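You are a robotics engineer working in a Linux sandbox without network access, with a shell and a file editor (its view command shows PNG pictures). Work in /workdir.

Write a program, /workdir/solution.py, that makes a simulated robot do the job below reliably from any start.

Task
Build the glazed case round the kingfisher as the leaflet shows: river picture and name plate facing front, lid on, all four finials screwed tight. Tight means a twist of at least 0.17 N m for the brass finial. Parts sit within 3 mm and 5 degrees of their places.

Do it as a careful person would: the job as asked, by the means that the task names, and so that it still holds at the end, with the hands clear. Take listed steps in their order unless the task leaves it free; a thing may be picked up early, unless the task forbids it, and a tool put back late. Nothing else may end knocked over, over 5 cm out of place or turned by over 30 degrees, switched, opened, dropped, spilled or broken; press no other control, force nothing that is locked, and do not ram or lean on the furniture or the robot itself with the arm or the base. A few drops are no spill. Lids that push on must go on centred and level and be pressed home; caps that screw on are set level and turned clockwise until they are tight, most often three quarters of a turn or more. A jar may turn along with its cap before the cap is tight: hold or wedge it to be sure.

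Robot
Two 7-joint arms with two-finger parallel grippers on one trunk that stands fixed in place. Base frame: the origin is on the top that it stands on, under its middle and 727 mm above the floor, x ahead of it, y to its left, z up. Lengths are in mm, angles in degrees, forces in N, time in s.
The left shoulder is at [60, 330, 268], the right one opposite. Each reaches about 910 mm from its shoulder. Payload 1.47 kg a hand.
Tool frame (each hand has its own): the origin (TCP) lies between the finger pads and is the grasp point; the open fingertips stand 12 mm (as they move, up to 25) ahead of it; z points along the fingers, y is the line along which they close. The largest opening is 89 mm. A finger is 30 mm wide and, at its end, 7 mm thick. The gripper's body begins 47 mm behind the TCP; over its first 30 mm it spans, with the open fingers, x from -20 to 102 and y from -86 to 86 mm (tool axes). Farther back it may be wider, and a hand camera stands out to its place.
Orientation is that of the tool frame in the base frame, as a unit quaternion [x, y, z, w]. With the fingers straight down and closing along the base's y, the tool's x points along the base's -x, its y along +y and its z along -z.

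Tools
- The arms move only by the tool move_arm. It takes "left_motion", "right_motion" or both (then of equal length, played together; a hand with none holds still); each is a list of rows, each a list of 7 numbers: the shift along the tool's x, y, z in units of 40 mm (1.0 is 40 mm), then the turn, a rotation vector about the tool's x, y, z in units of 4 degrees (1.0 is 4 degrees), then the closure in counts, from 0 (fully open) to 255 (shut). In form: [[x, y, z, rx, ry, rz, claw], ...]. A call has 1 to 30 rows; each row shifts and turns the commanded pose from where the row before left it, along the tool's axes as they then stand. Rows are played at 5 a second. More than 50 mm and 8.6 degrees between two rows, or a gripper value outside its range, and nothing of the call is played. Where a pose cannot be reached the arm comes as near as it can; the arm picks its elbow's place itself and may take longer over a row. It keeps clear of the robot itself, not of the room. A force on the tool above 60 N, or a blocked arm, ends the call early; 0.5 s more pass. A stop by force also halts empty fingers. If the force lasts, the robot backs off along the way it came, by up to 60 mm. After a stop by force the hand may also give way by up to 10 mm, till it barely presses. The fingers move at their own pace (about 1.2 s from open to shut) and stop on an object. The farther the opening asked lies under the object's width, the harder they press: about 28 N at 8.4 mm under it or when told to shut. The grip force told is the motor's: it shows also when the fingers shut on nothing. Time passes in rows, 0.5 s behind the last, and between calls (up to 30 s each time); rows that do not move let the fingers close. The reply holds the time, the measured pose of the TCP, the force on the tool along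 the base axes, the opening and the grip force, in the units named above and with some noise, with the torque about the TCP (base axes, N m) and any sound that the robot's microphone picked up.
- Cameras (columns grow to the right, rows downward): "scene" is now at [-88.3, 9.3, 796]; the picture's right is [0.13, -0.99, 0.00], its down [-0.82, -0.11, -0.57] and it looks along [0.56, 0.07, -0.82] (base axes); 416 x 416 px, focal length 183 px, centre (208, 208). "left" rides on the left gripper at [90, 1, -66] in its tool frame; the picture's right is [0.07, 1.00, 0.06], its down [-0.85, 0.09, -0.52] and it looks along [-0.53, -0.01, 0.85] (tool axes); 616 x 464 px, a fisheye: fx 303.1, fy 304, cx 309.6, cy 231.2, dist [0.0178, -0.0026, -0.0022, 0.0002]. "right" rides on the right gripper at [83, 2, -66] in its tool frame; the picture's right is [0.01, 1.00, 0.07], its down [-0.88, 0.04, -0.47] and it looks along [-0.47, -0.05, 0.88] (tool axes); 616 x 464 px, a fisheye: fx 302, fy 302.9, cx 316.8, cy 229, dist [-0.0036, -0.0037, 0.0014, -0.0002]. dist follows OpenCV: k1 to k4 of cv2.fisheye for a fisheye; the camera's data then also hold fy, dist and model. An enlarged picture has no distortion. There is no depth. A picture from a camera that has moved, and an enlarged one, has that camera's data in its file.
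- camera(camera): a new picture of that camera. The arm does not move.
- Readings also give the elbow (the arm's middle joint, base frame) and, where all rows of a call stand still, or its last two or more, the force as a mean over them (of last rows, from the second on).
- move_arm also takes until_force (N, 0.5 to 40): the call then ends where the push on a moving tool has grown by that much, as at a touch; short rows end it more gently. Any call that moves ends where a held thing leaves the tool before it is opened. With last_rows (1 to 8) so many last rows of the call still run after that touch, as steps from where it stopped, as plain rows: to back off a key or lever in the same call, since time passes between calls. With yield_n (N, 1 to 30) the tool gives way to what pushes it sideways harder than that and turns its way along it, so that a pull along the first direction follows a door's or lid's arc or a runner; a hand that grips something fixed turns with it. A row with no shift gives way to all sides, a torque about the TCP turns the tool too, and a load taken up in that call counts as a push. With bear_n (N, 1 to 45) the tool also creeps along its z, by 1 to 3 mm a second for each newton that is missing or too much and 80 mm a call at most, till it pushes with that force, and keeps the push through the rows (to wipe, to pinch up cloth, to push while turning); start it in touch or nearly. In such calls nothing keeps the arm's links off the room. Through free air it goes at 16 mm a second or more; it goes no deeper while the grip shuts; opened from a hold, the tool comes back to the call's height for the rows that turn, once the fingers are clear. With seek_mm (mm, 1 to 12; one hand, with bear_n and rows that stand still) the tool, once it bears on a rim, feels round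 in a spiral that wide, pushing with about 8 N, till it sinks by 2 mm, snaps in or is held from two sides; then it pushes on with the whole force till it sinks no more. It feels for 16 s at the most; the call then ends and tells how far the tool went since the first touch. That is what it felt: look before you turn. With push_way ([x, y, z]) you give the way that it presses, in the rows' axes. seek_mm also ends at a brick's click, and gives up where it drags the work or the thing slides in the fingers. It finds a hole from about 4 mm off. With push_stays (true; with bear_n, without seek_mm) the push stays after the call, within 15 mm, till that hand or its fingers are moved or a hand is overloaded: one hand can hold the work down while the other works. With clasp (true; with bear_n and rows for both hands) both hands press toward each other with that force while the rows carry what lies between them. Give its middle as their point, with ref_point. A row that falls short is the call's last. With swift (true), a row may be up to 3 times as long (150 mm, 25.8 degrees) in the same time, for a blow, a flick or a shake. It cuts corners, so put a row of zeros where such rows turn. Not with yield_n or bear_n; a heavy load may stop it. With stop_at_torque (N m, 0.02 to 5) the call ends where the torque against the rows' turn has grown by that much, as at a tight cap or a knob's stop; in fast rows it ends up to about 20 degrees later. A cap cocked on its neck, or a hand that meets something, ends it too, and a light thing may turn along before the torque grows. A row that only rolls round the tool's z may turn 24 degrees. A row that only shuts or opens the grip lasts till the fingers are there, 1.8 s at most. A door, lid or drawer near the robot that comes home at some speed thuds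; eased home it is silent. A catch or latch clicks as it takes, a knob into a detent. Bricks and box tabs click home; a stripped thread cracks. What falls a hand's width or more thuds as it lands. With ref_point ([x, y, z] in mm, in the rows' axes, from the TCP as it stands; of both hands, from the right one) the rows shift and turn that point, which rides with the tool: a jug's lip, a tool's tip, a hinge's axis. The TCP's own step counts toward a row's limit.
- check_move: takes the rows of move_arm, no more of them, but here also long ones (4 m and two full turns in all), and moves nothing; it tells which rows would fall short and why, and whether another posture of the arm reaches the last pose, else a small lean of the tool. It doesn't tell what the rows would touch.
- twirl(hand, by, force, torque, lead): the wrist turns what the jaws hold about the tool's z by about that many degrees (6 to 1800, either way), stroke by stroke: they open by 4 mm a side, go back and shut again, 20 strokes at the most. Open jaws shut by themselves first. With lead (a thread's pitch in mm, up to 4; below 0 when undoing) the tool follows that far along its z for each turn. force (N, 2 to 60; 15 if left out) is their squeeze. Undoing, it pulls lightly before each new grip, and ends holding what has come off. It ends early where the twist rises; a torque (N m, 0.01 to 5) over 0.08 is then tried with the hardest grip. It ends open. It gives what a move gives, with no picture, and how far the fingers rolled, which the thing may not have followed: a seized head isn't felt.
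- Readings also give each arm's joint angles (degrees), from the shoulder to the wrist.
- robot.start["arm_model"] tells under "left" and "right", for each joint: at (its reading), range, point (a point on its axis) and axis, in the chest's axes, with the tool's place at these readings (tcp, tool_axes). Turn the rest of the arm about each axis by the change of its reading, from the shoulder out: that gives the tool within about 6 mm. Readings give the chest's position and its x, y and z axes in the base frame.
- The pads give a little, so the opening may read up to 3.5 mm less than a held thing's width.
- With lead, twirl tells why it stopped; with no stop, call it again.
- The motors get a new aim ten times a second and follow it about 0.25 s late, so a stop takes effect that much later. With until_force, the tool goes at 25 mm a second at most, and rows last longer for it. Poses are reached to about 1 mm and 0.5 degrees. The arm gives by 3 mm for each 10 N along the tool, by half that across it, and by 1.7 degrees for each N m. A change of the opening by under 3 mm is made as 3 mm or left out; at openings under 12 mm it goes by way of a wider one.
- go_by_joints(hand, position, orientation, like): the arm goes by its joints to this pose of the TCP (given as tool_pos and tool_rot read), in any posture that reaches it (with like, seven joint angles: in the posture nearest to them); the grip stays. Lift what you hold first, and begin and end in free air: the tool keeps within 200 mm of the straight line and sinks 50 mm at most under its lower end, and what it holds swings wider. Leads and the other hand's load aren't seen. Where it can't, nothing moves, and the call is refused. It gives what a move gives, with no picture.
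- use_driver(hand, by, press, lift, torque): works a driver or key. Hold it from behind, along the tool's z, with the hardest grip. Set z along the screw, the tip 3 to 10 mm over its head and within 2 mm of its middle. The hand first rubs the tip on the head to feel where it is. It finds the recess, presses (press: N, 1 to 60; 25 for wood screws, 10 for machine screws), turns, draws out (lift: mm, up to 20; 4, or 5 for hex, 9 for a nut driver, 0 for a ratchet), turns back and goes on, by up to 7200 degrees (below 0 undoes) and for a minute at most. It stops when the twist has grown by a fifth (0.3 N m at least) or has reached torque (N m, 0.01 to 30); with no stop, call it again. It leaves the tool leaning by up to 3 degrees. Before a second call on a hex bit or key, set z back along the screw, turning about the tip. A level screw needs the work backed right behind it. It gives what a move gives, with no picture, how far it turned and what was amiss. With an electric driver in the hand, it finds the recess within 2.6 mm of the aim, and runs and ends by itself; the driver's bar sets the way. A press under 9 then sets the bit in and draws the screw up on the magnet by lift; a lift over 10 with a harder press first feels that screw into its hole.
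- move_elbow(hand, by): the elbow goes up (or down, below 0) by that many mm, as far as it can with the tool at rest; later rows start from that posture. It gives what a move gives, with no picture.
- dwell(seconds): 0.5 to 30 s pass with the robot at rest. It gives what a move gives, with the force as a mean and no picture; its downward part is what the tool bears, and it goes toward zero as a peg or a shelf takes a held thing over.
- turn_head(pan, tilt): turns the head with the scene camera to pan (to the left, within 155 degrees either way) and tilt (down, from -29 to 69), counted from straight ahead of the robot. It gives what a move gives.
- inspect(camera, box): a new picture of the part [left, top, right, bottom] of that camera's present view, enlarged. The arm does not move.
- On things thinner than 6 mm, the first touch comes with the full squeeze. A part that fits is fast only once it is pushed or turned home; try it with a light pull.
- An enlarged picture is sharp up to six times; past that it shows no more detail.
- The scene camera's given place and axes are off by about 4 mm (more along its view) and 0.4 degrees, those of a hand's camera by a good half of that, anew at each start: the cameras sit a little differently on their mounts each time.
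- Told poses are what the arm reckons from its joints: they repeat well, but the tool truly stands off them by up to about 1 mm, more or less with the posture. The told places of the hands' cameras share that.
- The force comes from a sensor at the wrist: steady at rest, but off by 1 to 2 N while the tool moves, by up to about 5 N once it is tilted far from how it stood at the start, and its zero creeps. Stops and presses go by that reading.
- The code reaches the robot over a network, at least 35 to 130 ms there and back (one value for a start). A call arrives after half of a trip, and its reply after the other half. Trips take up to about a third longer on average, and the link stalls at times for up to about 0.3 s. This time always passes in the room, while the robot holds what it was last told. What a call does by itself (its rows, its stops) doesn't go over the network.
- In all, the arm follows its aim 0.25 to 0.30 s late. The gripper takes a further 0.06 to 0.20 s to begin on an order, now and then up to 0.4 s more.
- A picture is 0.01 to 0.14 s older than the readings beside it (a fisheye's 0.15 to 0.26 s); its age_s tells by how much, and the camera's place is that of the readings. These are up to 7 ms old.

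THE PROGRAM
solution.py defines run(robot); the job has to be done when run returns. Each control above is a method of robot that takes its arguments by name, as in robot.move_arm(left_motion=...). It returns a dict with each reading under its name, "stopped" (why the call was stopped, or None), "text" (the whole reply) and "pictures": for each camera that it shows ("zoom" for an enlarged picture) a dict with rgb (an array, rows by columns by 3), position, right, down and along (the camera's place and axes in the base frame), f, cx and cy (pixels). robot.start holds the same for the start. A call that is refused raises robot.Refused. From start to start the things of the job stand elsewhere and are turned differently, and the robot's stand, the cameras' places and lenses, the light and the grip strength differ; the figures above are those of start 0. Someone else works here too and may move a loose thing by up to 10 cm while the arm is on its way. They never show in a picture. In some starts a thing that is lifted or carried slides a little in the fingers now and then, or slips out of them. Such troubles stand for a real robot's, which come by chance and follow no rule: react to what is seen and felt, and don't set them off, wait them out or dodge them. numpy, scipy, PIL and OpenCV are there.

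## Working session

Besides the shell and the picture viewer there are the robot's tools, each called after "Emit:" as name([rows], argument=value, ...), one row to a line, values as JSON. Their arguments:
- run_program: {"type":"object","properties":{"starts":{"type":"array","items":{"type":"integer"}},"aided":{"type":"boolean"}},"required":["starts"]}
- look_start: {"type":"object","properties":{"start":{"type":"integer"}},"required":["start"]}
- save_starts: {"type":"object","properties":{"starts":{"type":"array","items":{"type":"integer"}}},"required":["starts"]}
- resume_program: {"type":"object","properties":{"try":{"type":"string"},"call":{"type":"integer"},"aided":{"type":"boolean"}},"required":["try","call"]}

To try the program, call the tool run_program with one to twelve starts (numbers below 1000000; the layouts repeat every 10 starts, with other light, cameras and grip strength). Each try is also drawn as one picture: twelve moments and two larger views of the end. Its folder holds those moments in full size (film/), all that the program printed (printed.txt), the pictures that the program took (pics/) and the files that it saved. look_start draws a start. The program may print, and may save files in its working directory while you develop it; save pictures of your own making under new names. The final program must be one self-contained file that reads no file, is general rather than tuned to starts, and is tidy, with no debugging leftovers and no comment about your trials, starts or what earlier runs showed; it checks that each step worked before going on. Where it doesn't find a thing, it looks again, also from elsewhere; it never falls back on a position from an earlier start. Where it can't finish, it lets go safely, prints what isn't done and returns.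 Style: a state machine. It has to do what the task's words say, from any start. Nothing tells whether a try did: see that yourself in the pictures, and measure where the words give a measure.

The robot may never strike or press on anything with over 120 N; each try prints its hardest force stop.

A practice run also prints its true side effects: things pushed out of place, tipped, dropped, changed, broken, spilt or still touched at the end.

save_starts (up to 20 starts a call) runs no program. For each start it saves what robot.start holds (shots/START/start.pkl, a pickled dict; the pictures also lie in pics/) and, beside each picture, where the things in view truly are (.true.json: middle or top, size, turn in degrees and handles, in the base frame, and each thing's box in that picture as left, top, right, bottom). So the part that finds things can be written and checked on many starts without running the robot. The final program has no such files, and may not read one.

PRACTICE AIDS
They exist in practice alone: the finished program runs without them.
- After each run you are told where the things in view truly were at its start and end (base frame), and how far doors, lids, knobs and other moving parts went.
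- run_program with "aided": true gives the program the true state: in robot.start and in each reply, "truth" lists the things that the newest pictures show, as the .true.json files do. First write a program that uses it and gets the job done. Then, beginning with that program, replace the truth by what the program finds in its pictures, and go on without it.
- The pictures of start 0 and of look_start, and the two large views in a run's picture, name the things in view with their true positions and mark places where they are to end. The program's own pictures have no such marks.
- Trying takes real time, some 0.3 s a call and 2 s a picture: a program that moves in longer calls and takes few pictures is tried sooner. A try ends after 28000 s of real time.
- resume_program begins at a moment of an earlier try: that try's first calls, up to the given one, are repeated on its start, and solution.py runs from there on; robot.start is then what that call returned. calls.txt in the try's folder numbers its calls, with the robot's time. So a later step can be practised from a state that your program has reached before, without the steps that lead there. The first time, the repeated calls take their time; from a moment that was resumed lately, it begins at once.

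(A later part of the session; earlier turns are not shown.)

View /tmp/o.png

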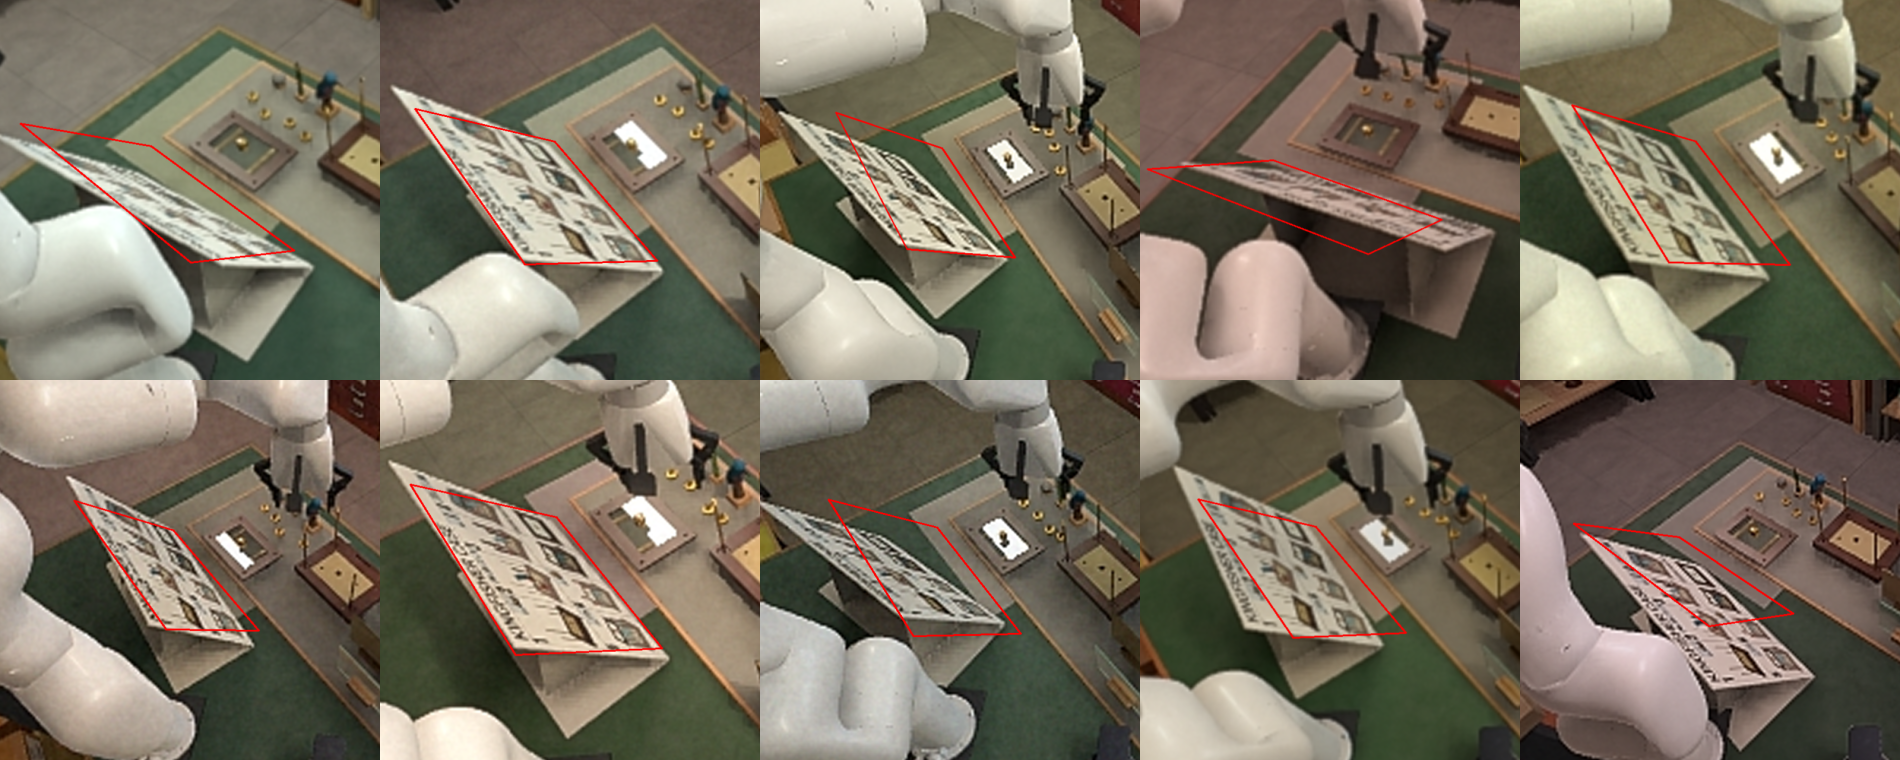

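```bash
cd /workdir && ls && wc -l src/* && cat mk.sh mkdrop.sh && cat src/a_geometry.py src/b_kit.py
```

```text
dev
lay.py
mk.sh
mkdrop.sh
mont.py
pics
runs
shots
solution.py
src
start0
  205 src/a_geometry.py
  144 src/b_kit.py
  296 src/c_vision.py
  244 src/d_bench.py
  306 src/e_arm.py
  250 src/f_plan.py
  435 src/g_job.py
 1880 total
#!/bin/bash
# mk.sh dev0 | dev1 | final
cat src/*.py > solution.py
[ "$1" = final ] || { echo "SCREW=${1#dev}" >> solution.py; cat dev/hook.py >> solution.py; }
python -c "import solution"
#!/bin/bash
./mk.sh $1; echo "DROPLIST='$2'.split(',')" >> solution.py; cat dev/x_drop.py >> solution.py; python -c "import solution"
"""Build the glazed case round the kingfisher.

Every part has a solid model whose edges are fitted to pictures of the hand cameras. One hand
fetches a part and holds it over its place, the other looks on from the side, and the part is
lowered by touch. Lengths are in mm, angles in degrees, poses are 4 x 4 matrices in the base frame.
"""
import collections
import contextlib
import copy
import itertools
from dataclasses import dataclass, replace
from functools import cached_property, lru_cache

import cv2
import numpy as np
from scipy.optimize import least_squares
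from scipy.spatial import ConvexHull
from scipy.spatial.transform import Rotation

# ---------------------------------------------------------------------------------- geometry

UP = np.array([0.0, 0.0, 1.0])


def pose(position=(0, 0, 0), yaw=0.0, pitch=0.0, roll=0.0):
    matrix = np.eye(4)
    matrix[:3, :3] = Rotation.from_euler("ZYX", [yaw, pitch, roll], degrees=True).as_matrix()
    matrix[:3, 3] = position
    return matrix


def twist(step):
    """The pose of a shift (first three numbers) and a rotation vector (last three)."""
    matrix = np.eye(4)
    matrix[:3, :3] = cv2.Rodrigues(np.radians(np.asarray(step[3:6], float)))[0]
    matrix[:3, 3] = step[:3]
    return matrix


def frame_of(position, y, z):
    matrix = pose(position)
    matrix[:3, :3] = np.c_[np.cross(y, z), y, z]
    return matrix


def fingers_down(position, heading, lean=0.0):
    """A tool pose with the camera's side toward heading; the fingers lean that way by lean."""
    return pose(position, heading, -lean, 180)


def inverse(matrix):
    return np.linalg.inv(matrix)


def apply(matrix, points):
    return np.asarray(points, float) @ matrix[:3, :3].T + matrix[:3, 3]


def shifted(matrix, shift):
    moved = matrix.copy()
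    moved[:3, 3] += shift
    return moved


def at_height(matrix, z):
    return shifted(matrix, UP * (z - matrix[2, 3]))


def heading_of(vector):
    return np.degrees(np.arctan2(vector[1], vector[0]))


def direction(heading):
    return np.array([np.cos(np.radians(heading)), np.sin(np.radians(heading)), 0.0])


def length(vectors):
    return np.linalg.norm(vectors, axis=-1)


def unit(vectors):
    return vectors / np.maximum(length(vectors), 1e-9)[..., None]


def turn_between(a, b):
    """The rotation vector, in the axes of pose a, that turns it into pose b."""
    return Rotation.from_matrix(a[:3, :3].T @ b[:3, :3]).as_rotvec(degrees=True)


def tilt_of(matrix):
    return np.degrees(np.arccos(np.clip(matrix[2, 2], -1, 1)))


def box(half_x, half_y, bottom, top, at=(0, 0)):
    corners = itertools.product((-half_x, half_x), (-half_y, half_y), (bottom, top))
    return np.array(list(corners), float) + (*at, 0)


def lathe(*profile, at=(0, 0), sides=24):
    """The corners of a round solid, from (radius, height) pairs."""
    ring = np.array([direction(360 * k / sides) for k in range(sides)])
    return np.vstack([ring * radius + (*at, z) for radius, z in profile])


def egg(centre, half, pitch=0.0):
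    ball = lathe(*[direction(a)[:2] for a in range(-80, 81, 20)], sides=18)
    return apply(pose(centre, 0, pitch), ball * half)


def hull_edges(hull, spacing=3.0):
    """Samples of a convex solid's edges: rows of point, tangent and the two faces' normals."""
    rows = []
    for face, (corners, neighbours) in enumerate(zip(hull.simplices, hull.neighbors)):
        for opposite, other in enumerate(neighbours):
            normals = hull.equations[[face, other], :3]
            if other > face and normals[0] @ normals[1] < 0.9999:
                a, b = hull.points[np.delete(corners, opposite)]
                count = int(np.ceil(length(b - a) / spacing))
                rows += [[a + (b - a) * (k + 0.5) / count, b - a, *normals] for k in range(count)]
    rows = np.array(rows)
    rows[:, 1] = unit(rows[:, 1])
    return rows


def hull_planes(hull):
    return np.unique(hull.equations.round(5), axis=0)


def hull_skin(hull, spacing=6.0):
    """Points all over a convex solid's faces."""
    points = []
    for a, b, c in hull.points[hull.simplices]:
        count = int(np.ceil(max(length(b - a), length(c - a), length(c - b)) / spacing))
        u, v = np.triu_indices(count + 1)
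        points.append(a + np.outer(v - u, b - a) / count + np.outer(u, c - a) / count)
    points = np.vstack([hull.points] + points)
    return points[np.unique((2 * points / spacing).round(), axis=0, return_index=True)[1]]


def outside(planes, points):
    """How far the points lie outside each of the planes."""
    return points @ planes[:, :3].T + planes[:, 3]


def rim_of(shape, count):
    """So many points on each edge of an upright sheet, in their order round it."""
    corners = shape.high * np.array([(-1, 0, 0), (1, 0, 0), (1, 0, 1), (-1, 0, 1)])
    return np.vstack([np.linspace(a, b, count, endpoint=False) for a, b in zip(corners, np.roll(corners, -1, 0))])


class Shape:
    """A union of convex solids, with holes cut in; blurs are solids with no crisp outline."""

    def __init__(self, solids, cuts=(), blurs=(), scale=1.0, clear=False):
        self.solids, self.cuts, self.blurs = (
            [ConvexHull(np.asarray(points) * scale) for points in group] for group in (solids, cuts, blurs))
        self.clear = clear
        self.planes = [hull_planes(hull) for hull in self.solids + self.blurs]
        self.corners = np.vstack([hull.points for hull in self.solids + self.blurs])
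        self.low, self.high = self.corners.min(0), self.corners.max(0)
        self.middle = (self.low + self.high) / 2

    @cached_property
    def skin(self):
        return np.vstack([hull_skin(hull) for hull in self.solids + self.blurs])

    @cached_property
    def edges(self):
        edges = np.vstack([hull_edges(hull) for hull in self.solids])
        for cut in self.cuts:
            edges = edges[outside(hull_planes(cut), edges[:, 0]).max(1) > 0.01]
        for cut, planes in itertools.product(self.cuts, self.planes):
            rim = hull_edges(cut)
            gaps = outside(planes, rim[:, 0])
            rim[:, 2] = rim[:, 3] = planes[gaps.argmax(1), :3]
            on_one_face = (gaps.max(1) < 0.01) & ((gaps > -0.01).sum(1) == 1)
            edges = np.vstack([edges, rim[on_one_face]])
        return edges[self.gap(edges[:, 0]) > -0.05]

    def gap(self, points):
        """About how far the points lie from the shape; below zero inside it."""
        return np.min([outside(planes, points).max(1) for planes in self.planes], axis=0)

    def hides(self, points, eye, grow=-0.1):
        """Which of the points the shape, grown by so much, hides from the eye."""
        hidden = np.zeros(len(points), bool)
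        for planes in self.planes:
            start, end = outside(planes, points) - grow, outside(planes, eye) - grow
            if not self.clear and end.max() > 0:
                crossing = start / np.where(start == end, 1e-9, start - end)
                enter = np.where(start > end, crossing, 0).max(1)
                leave = np.where(start < end, crossing, 1).min(1)
                hidden |= np.maximum(enter, 0) < np.minimum(leave, 1)
        return hidden

    def outline(self, eye):
        """Points and tangents of the edges that show from the eye."""
        facing = ((eye - self.edges[:, :1]) * self.edges[:, 2:]).sum(2) > 0
        bend = (self.edges[:, 2] * self.edges[:, 3]).sum(1)
        crisp = (bend < 0.75) & (not self.clear) | (bend > 0.9999)
        edges = self.edges[(facing[:, 0] != facing[:, 1]) | (facing[:, 0] & crisp)]
        edges = edges[~self.hides(edges[:, 0], eye)]
        return edges[:, 0], edges[:, 1]



# ---------------------------------------------------------------------------------- the kit
# Sizes are those of a kit of scale 1. The case's frame lies on the tray under the middle of the
# sand; its front, with the slot for the name plate, is toward -y.

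RODS = [(85, 52), (85, -52), (-85, -52), (-85, 52)]
WOOD, SAND, PILLAR_TOP, LID_TOP, ROD_TIP = 37.4, 38.0, 168.4, 175.6, 185.6
ROUND = 10          # the step in which turns of a round part are tried
USUAL_SCALE = 0.95
FINGERTIP = 24.5    # ahead of the TCP
PITCH = 1.0         # of the rods' thread
TIGHT = 0.21        # N m
LOW_DECK = 13.5     # the height of the holders, and of the lid as it is laid out
UPRIGHT = 10        # the most that a part leans that has not fallen


@dataclass(eq=False)
class Kind:
    """A sort of part. Its origin is the middle of the face that it is seated on."""
    name: str
    shape: Shape
    symmetry: int                   # the smallest turn about z that leaves it the same
    tints: dict                     # the colours of its body or its faces, as View.tints tells them
    rest: float = 0.0               # its origin's height over the tray, as laid out
    stand: Shape = None             # the holder that it is laid out on
    seats: list = ()                # its places, in the case's frame
    entry: float = 0.0              # how high over its seat it first meets the case
    thread: float = 0.0             # how much of that way is made by screwing
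    grasps: list = ()               # pairs of a tool pose in its own frame and the width between the fingers
    wobble: tuple = (0.5, 4, 0.5)   # how far it may turn in the fingers, about the tool's axes
    swivel: float = 0.0             # how far the hand comes to lean on it, about its y, if it tips in the fingers
    slack: float = 0.2              # how far the true thing may differ from its shape
    falls: list = ()                # the tilts, and turns about its own z, at which it lies after a fall
    waists: list = ()               # where it is held then: a frame, the width, and the turn from one way to the next
    second_grasps: list = ()        # more grasps for the hand that takes it over
    sheet: bool = False             # whether it is a thin rectangle, which may come to rest in any way
    reversible: bool = False        # whether it is the same upside down
    lettered: bool = False          # whether there is writing on its front
    peg: tuple = None               # the colour of its peg, if only that tells which way up it lies

    @property
    def flat(self):
        return self.shape.high[1] < 4

    def lean(self, grasp):
        """The most that the fingers lean in that grasp, whether or not the part tips between them."""
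        return max(180 - tilt_of(pose(pitch=turn) @ grasp) for turn in (0, self.swivel))

    def turned(self, yaw, pitch):
        """A turn about its middle."""
        return pose(self.shape.middle, yaw, pitch) @ pose(-self.shape.middle)

    def postures(self, decks):
        """Its poses over a point of the tray: as laid out, and as it may lie after a fall on decks of such heights."""
        yield pose(UP * self.rest)
        for deck, (tilt, spin) in itertools.product(decks, self.falls):
            lying = pose(roll=tilt) @ pose(yaw=spin) @ pose(-self.shape.middle)
            yield shifted(lying, UP * (deck - apply(lying, self.shape.corners)[:, 2].min()))


def plinth_shape(scale):
    rods = [lathe((3, 33), (3, ROD_TIP - 1.6), (2, ROD_TIP), at=rod, sides=16) for rod in RODS]
    holes = [lathe((3.4, 30), (3.4, SAND), at=(-42, -12)), lathe((4.4, 30), (4.4, SAND), at=(54, 22)),
             box(6.9, 6.9, 30, SAND, (12, 0)), box(28.9, 3.3, 30, WOOD, (0, -77.1))]
    holes += [box(11.9, 11.9, 33, WOOD, rod) for rod in RODS]
    return Shape([box(108, 80, 8, WOOD, (0, -8)), box(71, 45, WOOD - 0.1, SAND)] + rods, holes, scale=scale)


def part_kinds(scale):
    """The parts, in the leaflet's order."""

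    def shape(*solids, **more):
        return Shape(solids, scale=scale, **more)

    def kind(name, form, symmetry, seats, rest, entry, **more):
        seats = [pose(np.array(seat[:3]) * scale, *seat[3:]) for seat in seats]
        return Kind(name, form, symmetry, seats=seats, rest=rest * scale, entry=entry * scale, **more)

    def waists(width, turn, *heights, pitch=0):
        return [(pose(height * scale * UP, pitch=pitch), width * scale, turn) for height in heights]

    def grasps(width, height, most=24, spins=(0,), offsets=(0,)):
        """With the fingertips at that height of the part; fingers that lean, up to most, rock on their corners."""
        return [(fingers_down((x * scale, 0, height * scale + abs(lean) / 10), spin, lean)
                 @ pose((6 * np.sign(lean), 0, -FINGERTIP)), width * scale)
                for lean in sorted(range(-most, most + 1, 12), key=abs) for spin in spins for x in offsets]

    def pane(name, half, seats, **paint):
        form = shape(box(half, 1.5, 0, 128.8), cuts=[box(half - 1.8, 1.5, 0, 127)], clear=not paint)
        spins = (0, 180) if paint else (0,)
        return kind(name, form, 360 if paint else 180, seats, rest=5.2, entry=PILLAR_TOP - WOOD,
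                    tints=paint or dict(top=(-0.18, -0.05)), sheet=True, reversible=not paint,
                    stand=shape(box(35, 14, 0, 23)), grasps=grasps(3, 99, 24, spins),
                    waists=waists(2 * half, 180, *range(4, 125, 12)),
                    second_grasps=grasps(3, 99, 24, spins, (-36, 36) if paint else ()))

    pebble = shape(lathe((14, 0), (17.3, 3), (17.8, 8), (16.5, 14), (11, 19.5), (3, 21.8)),
                   lathe((1.7, -9), (3, -4), (3, 0), sides=12), cuts=[lathe((0.6, 21), (0.6, 21.8), sides=16)])
    reed = shape(lathe((7.1, 0), (7.4, 3), (7.4, 18.5), (6, 22)), lathe((2.2, -9), (4, -4), (4, 0), sides=12),
                 blurs=[lathe((5.5, 22), (5.5, 91), sides=8)])
    beak = np.r_[apply(pose((-29, 0.9, 96.6), pitch=80), lathe((4.4, 0), sides=12)), [(-56, 0.9, 93.1)]]
    peg = np.r_[box(5.4, 4, -11, 0), box(4, 5.4, -11, 0), box(3.5, 3.5, -14, 0)]
    bird = shape(lathe((13.3, 0), (10.5, 29.5)), peg, egg((-16.1, 0.9, 97.2), (15.2, 13.2, 13.6)), beak,
                 blurs=[np.r_[egg((0, 0, 57), (19, 16, 42), -22), egg((16, 0, 42), (12, 17, 30), -20)]])
    groove = [box(2.1, 2.1, 0, 131, (8.9, 0)), box(2.1, 3.5, 134.995, 135, (8.9, 0))]
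    grooves = [apply(pose(yaw=90 * k), cut) for k in range(4) for cut in groove]
    pillar = shape(np.r_[box(11, 11, 1, 134), box(10, 10, 0, 135)], cuts=[lathe((3.8, 0), (3.8, 135))] + grooves)
    lid = shape(box(100, 67, 0, 6.7), lathe((11.9, 16.5), (11.9, 27.5), (9, 31), (0, 33)),
                cuts=[box(70, 41, 0, 6.7)] + [lathe((4, 0), (4, 6.7), at=rod) for rod in RODS])
    finial = shape(lathe((7.1, 0), (7.1, 3.6)), lathe((12.4, 3.6), (12.4, 12.6), sides=36),
                   lathe((7.8, 12.6), (4.6, 16.1), sides=16), lathe((4.6, 16.1), (6.5, 19.6), (0, 30.6), sides=16),
                   cuts=[lathe((3.2, 0), (3.2, 3))])
    return [
        kind("name plate", shape(box(28.1, 2.5, 0, 29)), 360, [(0, -77.1, 29.2)], rest=5, entry=8.2,
             tints=dict(top=(0, 0), back=(0.1, -0.05)), lettered=True, stand=shape(box(36, 11, 0, 12)),
             grasps=grasps(5, 15, 12, (0, 180), (0, 12, -12)) + grasps(56.2, 13, 36, (90, -90)), wobble=(1, 4, 1.5),
             falls=[(tilt, 0) for tilt in (30, 60, 90)], waists=waists(56.2, 180, 14.5, 6, -2, 23, 31)),
        kind("pebble", pebble, ROUND, [(-42, -12, SAND)], rest=14, entry=9,
             tints=dict(body=(0, 0)), peg=(0.15, -0.28), slack=0.7, stand=shape(box(12, 12, 0, 14)),
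             grasps=grasps(35.5, 2.5, 12), wobble=(1.5, 2, 0.1),
             falls=[(36, 0), (140, 0), (180, 0)], waists=waists(35.5, ROUND, 9, 3) + waists(5.6, ROUND, -6.5)),
        kind("reed tuft", reed, ROUND, [(54, 22, SAND)], rest=14, entry=9,
             tints=dict(body=(-0.15, -0.5)), stand=shape(box(12, 12, 0, 14)), grasps=grasps(14.8, 22),
             falls=[(90, 0)], waists=waists(14.8, ROUND, *range(-6, 80, 12)),
             second_grasps=grasps(14.8, 48, 12) + grasps(14.8, 72, 12)),
        kind("kingfisher", bird, 360, [(12, 0, SAND)], rest=17.6, entry=14,
             tints=dict(body=(-0.55, 0.2)), slack=0.4, stand=shape(box(20, 20, 0, 17.6)),
             grasps=grasps(32.3, 45, 12, (0, 180), (-1,)), wobble=(2.5, 4, 3), swivel=30,
             falls=[(88, spin) for spin in (-30, 0, 30, 150, 180, 210, 270)] + [(72, -45), (72, 225)],
             waists=waists(11.5, 90, -17) + waists(26.6, ROUND, -2) + waists(35.5, ROUND, 57, pitch=-25)),
        kind("pillar", pillar, 90, [(*rod, 33.4) for rod in RODS], rest=0, entry=ROD_TIP - 33.4,
             tints=dict(body=(0.23, -0.08)), reversible=True, stand=shape(box(2, 2, 0, 23)), grasps=grasps(22, 100),
             falls=[(0, 0), (90, 0)], waists=waists(22, 90, *range(7, 130, 20))),
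        pane("backdrop", 77.3, [(0, 52, WOOD)], front=(-0.2, 0.17), back=(0.12, -0.2), top=(0.08, -0.13)),
        pane("wide pane", 77.3, [(0, -52, WOOD)]),
        pane("narrow pane", 44.3, [(85, 0, WOOD, 90), (-85, 0, WOOD, 90)]),
        kind("lid", lid, 180, [(0, 0, PILLAR_TOP)], rest=8.4, entry=ROD_TIP - PILLAR_TOP,
             tints={}, stand=shape(*[box(5, 40, 0, 8, (x, 0)) for x in (-50, 50)]),
             grasps=grasps(23.8, 14, spins=range(0, 180, 15)), wobble=(1, 3, 2), falls=[(0, 0), (12, 0), (12, 90)]),
        kind("finial", finial, ROUND, [(*rod, LID_TOP) for rod in RODS], rest=0, entry=ROD_TIP - LID_TOP, thread=6.5,
             tints=dict(body=(0.18, -0.5)), slack=0.3, grasps=grasps(25.5, 2.7), wobble=(0.5, 1.5, 0.1),
             falls=[(0, 0), (124, 0)], waists=waists(25.5, ROUND, 8, 0, -3), second_grasps=grasps(13, 16, 0)),
    ]
```

```bash
cd /workdir && cat src/c_vision.py
```

```text
# ---------------------------------------------------------------------------------- pictures

class View:
    """An enlarged picture, with its camera's pose and the (shape, pose) of what stands in its way."""

    def __init__(self, picture, camera, screens=(), grey=(0, 0), source="scene"):
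        self.camera, self.screens, self.grey, self.source = camera, list(screens), grey, source
        self.focal = picture["f"]
        self.centre = np.array([picture["cx"], picture["cy"]]) - 0.5
        self.image = cv2.GaussianBlur((np.asarray(picture["rgb"], np.float32) / 255) ** 0.7, (0, 0), 0.9)
        self.size = np.array(self.image.shape[1::-1])
        self.grain = max(3 * np.median(length(cv2.Sobel(self.image, -1, 1, 0, scale=1 / 8)[::4, ::4])), 0.004)

    @property
    def eye(self):
        return self.camera[:3, 3]

    def move(self, motion):
        self.camera = motion @ self.camera
        self.screens = [(shape, motion @ place) for shape, place in self.screens]

    def halved(self):
        view = copy.copy(self)
        view.image, view.size = cv2.pyrDown(self.image), self.size // 2
        view.focal, view.centre = self.focal / 2, self.centre / 2
        return view

    def project(self, points):
        local = (points - self.eye) @ self.camera[:3, :3]
        return self.centre + self.focal * local[..., :2] / np.maximum(local[..., 2:], 1.0)

    def rays(self, pixels):
        return unit(np.insert((pixels - self.centre) / self.focal, 2, 1, axis=-1)) @ self.camera[:3, :3].T

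    @cached_property
    def lines(self):
        """Both ends of each long straight edge."""
        red, green, _ = np.moveaxis(self.halved().image, 2, 0)
        detector = cv2.createLineSegmentDetector(quant=1.0)
        found = [detector.detect(np.uint8(255 * layer.clip(0, 1)))[0] for layer in (green, 0.5 + 3 * (green - red))]
        lines = 2 * np.vstack([np.reshape(() if ends is None else ends, (-1, 2, 2)) for ends in found])
        spans = length(lines[:, 1] - lines[:, 0])
        return lines[np.argsort(-spans)[:np.sum(spans > 0.05 * self.focal)]]

    @cached_property
    def ink(self):
        """For each of eight directions, the pixels near a long straight edge."""
        ink = np.zeros((8, *self.size[::-1]), np.uint8)
        for (a, b), nearest in itertools.product(self.lines, (np.floor, np.ceil)):
            cv2.line(ink[int(nearest(heading_of(b - a) / 22.5)) % 8], np.int32(a), np.int32(b), 1, 9)
        return ink

    @cached_property
    def angles(self):
        """Where two long straight edges meet: the normals of the planes through the eye and each of them."""
        near, far = np.moveaxis(self.rays(np.r_[self.lines, self.lines[:, ::-1]]), 1, 0)
        normals = unit(np.cross(near, far))
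        pairs = np.argwhere((length(near[:, None] - near) < 0.03) & (np.abs(normals @ normals.T) < 0.95))
        return normals[pairs][np.unique((normals[pairs] / 0.05).round(), axis=0, return_index=True)[1]]

    def covers(self, pixels):
        return ((pixels > 3) & (pixels < self.size - 4)).all(-1)

    def colours(self, points):
        """At those points: the logarithms of red and of blue over green, less those of grey."""
        columns, rows = np.clip(self.project(points).round(), 0, self.size - 1).astype(int).T
        levels = np.log(self.image[rows, columns] + 0.01)
        return levels[:, ::2] - levels[:, 1:2] - self.grey

    def tints(self, points, screens=()):
        """The colours of those points that show."""
        return self.colours(points)[self.shows(points, screens)]

    def shows(self, points, screens=()):
        """Which points lie in the picture and behind neither a hand nor a (shape, pose) of screens."""
        shown = self.covers(self.project(points))
        for shape, place in self.screens + list(screens):
            back = inverse(place)
            shown[shown] = ~shape.hides(apply(back, points[shown]), apply(back, self.eye), 0.6)
        return shown


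def stitch(whole, tiles, factor=2.5):
    """A picture made finer by enlarged tiles of it, each brought to its brightness."""
    picture = dict(whole, **{key: whole[key] * factor for key in ("f", "cx", "cy")})
    coarse = cv2.resize(np.asarray(whole["rgb"], np.float32), None, fx=factor, fy=factor)
    total = np.dstack([coarse, np.ones_like(coarse[..., 0])]) / 100
    for tile in tiles:
        zoom = picture["f"] / tile["f"]
        warp = np.c_[zoom * np.eye(2), [picture[key] - 0.5 - zoom * (tile[key] - 0.5) for key in ("cx", "cy")]]
        fade = np.minimum.outer(*(np.clip(np.bartlett(n) * 12, 0, 1) for n in tile["rgb"].shape[:2]))[..., None]
        patch = cv2.warpAffine(np.float32(np.dstack([tile["rgb"] * fade, fade])), warp, coarse.shape[1::-1])
        patch[..., :3] *= (coarse * patch[..., 3:]).sum() / max(patch[..., :3].sum(), 1)
        total += patch
    return dict(picture, rgb=total[..., :3] / total[..., 3:])


def sample(image, pixels):
    return cv2.remap(image, pixels.astype(np.float32), None, cv2.INTER_LINEAR)


class Track:
    """The edges that a picture shows near the outline that a shape is expected to have in it."""

    PEAKS = 6

    def __init__(self, view, shape, place, reach, screens):
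        self.view = view
        points, tangents = shape.outline(apply(inverse(place), view.eye))
        world = apply(place, points)
        pixels = view.project(world)
        along = view.project(apply(place, points + tangents)) - pixels
        zoom = view.focal / np.maximum((world - view.eye) @ view.camera[:3, 2], 1.0)
        keep = view.shows(world, screens) & (length(along) > 0.15 * zoom)
        self.points, self.pixels, self.zoom = points[keep], pixels[keep], zoom[keep]
        along = unit(along[keep])
        self.normals = along[:, ::-1] * (-1, 1)
        self.offsets = self.weights = np.zeros((0, self.PEAKS))
        if keep.any():
            self.scan(along, int(np.clip(reach * np.median(self.zoom), self.PEAKS, 90)))

    def scan(self, along, span):
        """Keep the strongest edges across the outline: their offsets in mm, and weights up to 1."""
        steps = np.arange(-span, span + 1)
        normals, along = self.normals[:, None], along[:, None]
        lines = self.pixels[:, None] + steps[:, None] * normals
        taps = [lines + k * along for k in np.linspace(-1, 1, 5) * max(2, 1.2 * np.median(self.zoom))]
        image = self.view.image
        across, askew = (length(sum(sample(image, tap + way) - sample(image, tap - way) for tap in taps)) / 10
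                         for way in (normals, along))
        before, here, after, askew = across[:, :-2], across[:, 1:-1], across[:, 2:], askew[:, 1:-1]
        peak = (here > before) & (here >= after)
        between = peak * (after - before) / np.maximum(4 * here - 2 * before - 2 * after, 1e-9)
        weights = peak * here ** 2 / (here ** 2 + 6 * askew ** 2 + 1e-12) * here / (here + self.view.grain)
        weights *= here > 0.5 * self.view.grain
        best = np.argsort(-weights, axis=1)[:, :self.PEAKS]
        self.weights = np.take_along_axis(weights, best, 1)
        self.offsets = np.take_along_axis(steps[1:-1] + between, best, 1) / self.zoom[:, None]

    def motion(self, place):
        """How far, in mm, each piece of the outline moves sideways when the shape goes to place."""
        return ((self.view.project(apply(place, self.points)) - self.pixels) * self.normals).sum(1) / self.zoom


def align(views, shape, model, spread, reach, screens=(), slack=0.2):
    """Find the numbers x for which the shape, at model(x, view), lies on the edges of all views.

    spread tells how far each number may be from zero, slack how far the true thing may differ
    from its shape. Returns x and the support: the share of the outline that was found in the
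    pictures, or NaN if hardly any of it is in view.
    """
    spread = np.asarray(spread, float)
    x, support = np.zeros(len(spread)), 0.0
    guesses = np.random.default_rng(0).uniform(-1, 1, (600, len(x)))
    for span in (reach, 1.0 + slack):
        tracks = [Track(view, shape, model(x * spread, view), span, screens) for view in views]
        offsets = np.vstack([track.offsets for track in tracks])
        weights = np.vstack([track.weights for track in tracks])
        if len(offsets) < 12:
            return x * spread, np.nan
        sharpest = np.hypot(slack, 0.6 / np.concatenate([track.zoom for track in tracks]))[:, None]
        jacobian = np.transpose([
            np.concatenate([track.motion(model((x + step) * spread, track.view)) for track in tracks]) / 0.01
            for step in 0.01 * np.eye(len(x))])

        def settle(step, blur):
            while True:
                width = np.hypot(blur, sharpest)
                misses = offsets - (jacobian @ step)[:, None]
                pull = weights * np.exp(-0.5 * (misses / width) ** 2)
                if blur < 0.01:
                    return np.minimum(pull.max(1) / 0.6, 1).mean(), step
                pull /= (pull.sum(1, keepdims=True) + 0.2) * (2 * width) ** 2
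                stiffness = jacobian.T * pull.sum(1) @ jacobian + np.eye(len(x))
                step = step + np.linalg.solve(stiffness, jacobian.T @ (pull * misses).sum(1) - x - step)
                blur *= 0.75

        results = [settle(np.zeros(len(x)), blur) for blur in (span / 2, 0.3)]
        if span > 2:
            few = slice(None, None, 1 + len(offsets) // 250)
            misses = offsets[few] - (guesses @ jacobian[few].T)[..., None]
            scores = (weights[few] / (1 + (5 * misses / span) ** 2)).max(2).sum(1)
            results += [settle(guesses[k], span / 5) for k in np.argsort(-scores)[:4]]
        support, step = max(results, key=lambda result: result[0] - 0.005 * length(x + result[1]) ** 2)
        x = x + step
    return x * spread, support


def refine(views, shape, place, spread, reach, screens=(), slack=0.2, pivot=None):
    """Fit a pose that may be off by spread (three shifts, three turns) in the frame of pivot."""
    pivot = pose(apply(place, shape.middle)) if pivot is None else pivot
    inner = inverse(pivot) @ place
    x, support = align(views, shape, lambda x, _: pivot @ twist(x) @ inner, spread, reach, screens, slack)
    return pivot @ twist(x) @ inner, support


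def calibrate(views, shape, rough):
    """From views of one camera round a shape: the camera's correction, the shape's pose and relative size."""
    spread = np.array([2, 2, 4, 0.3, 0.3, 0.3, 10, 10, 10, 0.15, 0.15, 3, 0.03])
    fits = [(view, *refine([view], shape, rough, (7, 7, 12, 0.5, 0.5, 2), 10)) for view in views]
    fits = [(view, inverse(view.camera) @ place @ pose(shape.middle)) for view, place, support in fits if support > 0.6]
    if len(fits) < 4:
        return None

    def misses(x):
        rows, x = [x], x * spread
        middle = rough @ twist(x[6:12]) @ pose(shape.middle * (1 + x[12]))
        for view, seen in fits:
            expected = inverse(view.camera @ twist(x[:6])) @ middle
            rows += [(expected[:3, 3] - seen[:3, 3] * (1 + x[12])) / 0.4, turn_between(seen, expected) / 0.08]
        return np.concatenate(rows)

    x = least_squares(misses, np.zeros(len(spread)), loss="soft_l1", f_scale=2).x * spread
    return twist(x[:6]), rough @ twist(x[6:12]), 1 + x[12]



class Relief:
    """Where the views agree on level edges, by height and direction, over a square of the tray."""

    def __init__(self, views, middle, half, cell=1.25):
        self.views, self.middle, self.cell, self.layers = views, middle, cell, {}
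        self.coarse = [view.halved() if view.focal * cell > 2.5 * length(view.eye - middle[:3, 3]) else view
                       for view in views]
        steps = np.arange(-half, half, cell)
        self.grid = apply(middle, np.dstack(np.meshgrid(steps, steps, [0])))

    def layer(self, height):
        """The strength of edges across each of eight directions, in percent."""
        if height not in self.layers:
            angles = np.arange(8, dtype=np.float32) * np.pi / 8
            mix = np.array([np.cos(angles) ** 2, np.sin(2 * angles), np.sin(angles) ** 2])
            total, seen = 0, 0
            for view in self.coarse:
                pixels = view.project(self.grid + UP * height)
                dx, dy = (cv2.Sobel(sample(view.image, pixels), -1, *order, scale=1 / 8) for order in ((1, 0), (0, 1)))
                across = np.abs(np.dstack([(dx * dx).sum(2), (dx * dy).sum(2), (dy * dy).sum(2)]) @ mix) + 1e-9
                strength = across / (across + 5 * np.roll(across, 4, 2)) / (1 + view.grain / np.sqrt(across))
                covered = cv2.erode(view.covers(pixels).astype(np.float32), None)[..., None]
                total, seen = total + covered * cv2.dilate(strength, None), seen + covered
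            percent = 100 * total / np.maximum(seen, 0.75 * len(self.views))
            self.layers[height] = np.ascontiguousarray(np.moveaxis(percent, 2, 0), np.uint8)
        return self.layers[height]

    @cached_property
    def corners(self):
        """Frames in the right angles that two views agree on, with x and z along the edges."""
        frames = []
        for a, b in itertools.combinations(self.views, 2):
            rays = [unit(np.cross(view.angles[:, 0], view.angles[:, 1])) for view in (a, b)]
            across = unit(np.cross(rays[0][:, None], rays[1]))
            i, k = np.nonzero(np.abs(across @ (b.eye - a.eye)) < 2.5)
            planes = np.cross(across[i, k], rays[1][k])
            sights = rays[0][i] * (planes @ (b.eye - a.eye) / (planes * rays[0][i]).sum(1))[:, None]
            edges = unit(np.cross(a.angles[i], b.angles[k]))
            edges *= np.sign((np.cross(sights[:, None], edges) * a.angles[i]).sum(2, keepdims=True))
            frames += [frame_of(point, unit(np.cross(z, x)), z) for point, (x, z) in zip(a.eye + sights, edges)
                       if abs(x @ z) < 0.1 and -15 < point[2] - self.middle[2, 3] < 300]
        return np.reshape(frames, (-1, 4, 4))

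    def sheets(self, shape):
        """Poses of a pane that has a corner in such an angle and most of its rim on edges, the likeliest first."""
        places = self.corners @ pose((shape.high[0], 0, 0))
        rim = rim_of(shape, 10) @ places[:, :3, :3].transpose(0, 2, 1) + places[:, None, :3, 3]
        hits = seen = 0
        for view in self.views:
            pixels = view.project(rim)
            ways = np.int32(np.round(heading_of((np.roll(pixels, -1, 1) - pixels).T) / 22.5)) % 8
            columns, rows = np.int32(pixels.clip(0, view.size - 1)).T
            hits, seen = hits + view.ink[ways, rows, columns].T * view.covers(pixels), seen + view.covers(pixels)
        scores, middles = (hits / np.maximum(seen, 2)).mean(1), rim.mean(1)
        while scores.max(initial=0) > 0.72:
            yield places[best := scores.argmax()]
            scores[length(middles - middles[best]) < 10] = 0

    def search(self, shape, posture, symmetry, count):
        """The likeliest poses of a shape that lies on the tray in that posture, turned any way."""
        points, tangents = shape.outline(apply(inverse(posture), 1e4 * UP))
        points, tangents = apply(posture, points), tangents @ posture[:3, :3].T
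        keep = np.unique((points / (2 * self.cell)).round(), axis=0, return_index=True)[1]
        keep = np.random.default_rng(0).permutation(keep[np.abs(tangents[keep, 2]) < 0.5])[:60]
        points, across = points[keep], heading_of(tangents[keep].T) + 90
        radius, size = int(length(points[:, :2]).max() / self.cell) + 2, len(self.grid)
        best, yaws = np.zeros((2, size, size), np.float32)
        for yaw in np.arange(0, symmetry, min(90 / radius, ROUND)):
            votes = np.zeros((size + 2 * radius,) * 2, np.uint16)
            for (x, y, z), angle in zip(apply(pose(yaw=yaw), points), across + yaw):
                row, column = radius - round(y / self.cell), radius - round(x / self.cell)
                votes[row:row + size, column:column + size] += self.layer(3 * round(z / 3))[round(angle / 22.5) % 8]
            votes = cv2.blur(np.float32(votes[radius:-radius, radius:-radius]), (3, 3))
            yaws[votes > best] = yaw
            best = np.maximum(best, votes)
        peaks = np.argwhere((best == cv2.dilate(best, np.ones((11, 11)))) & (best > 15 * len(points)))
        peaks = sorted(map(tuple, peaks), key=lambda peak: -best[peak])[:count]
        return [pose(self.grid[peak], heading_of(self.middle[:, 0]) + yaws[peak]) @ posture for peak in peaks]
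```

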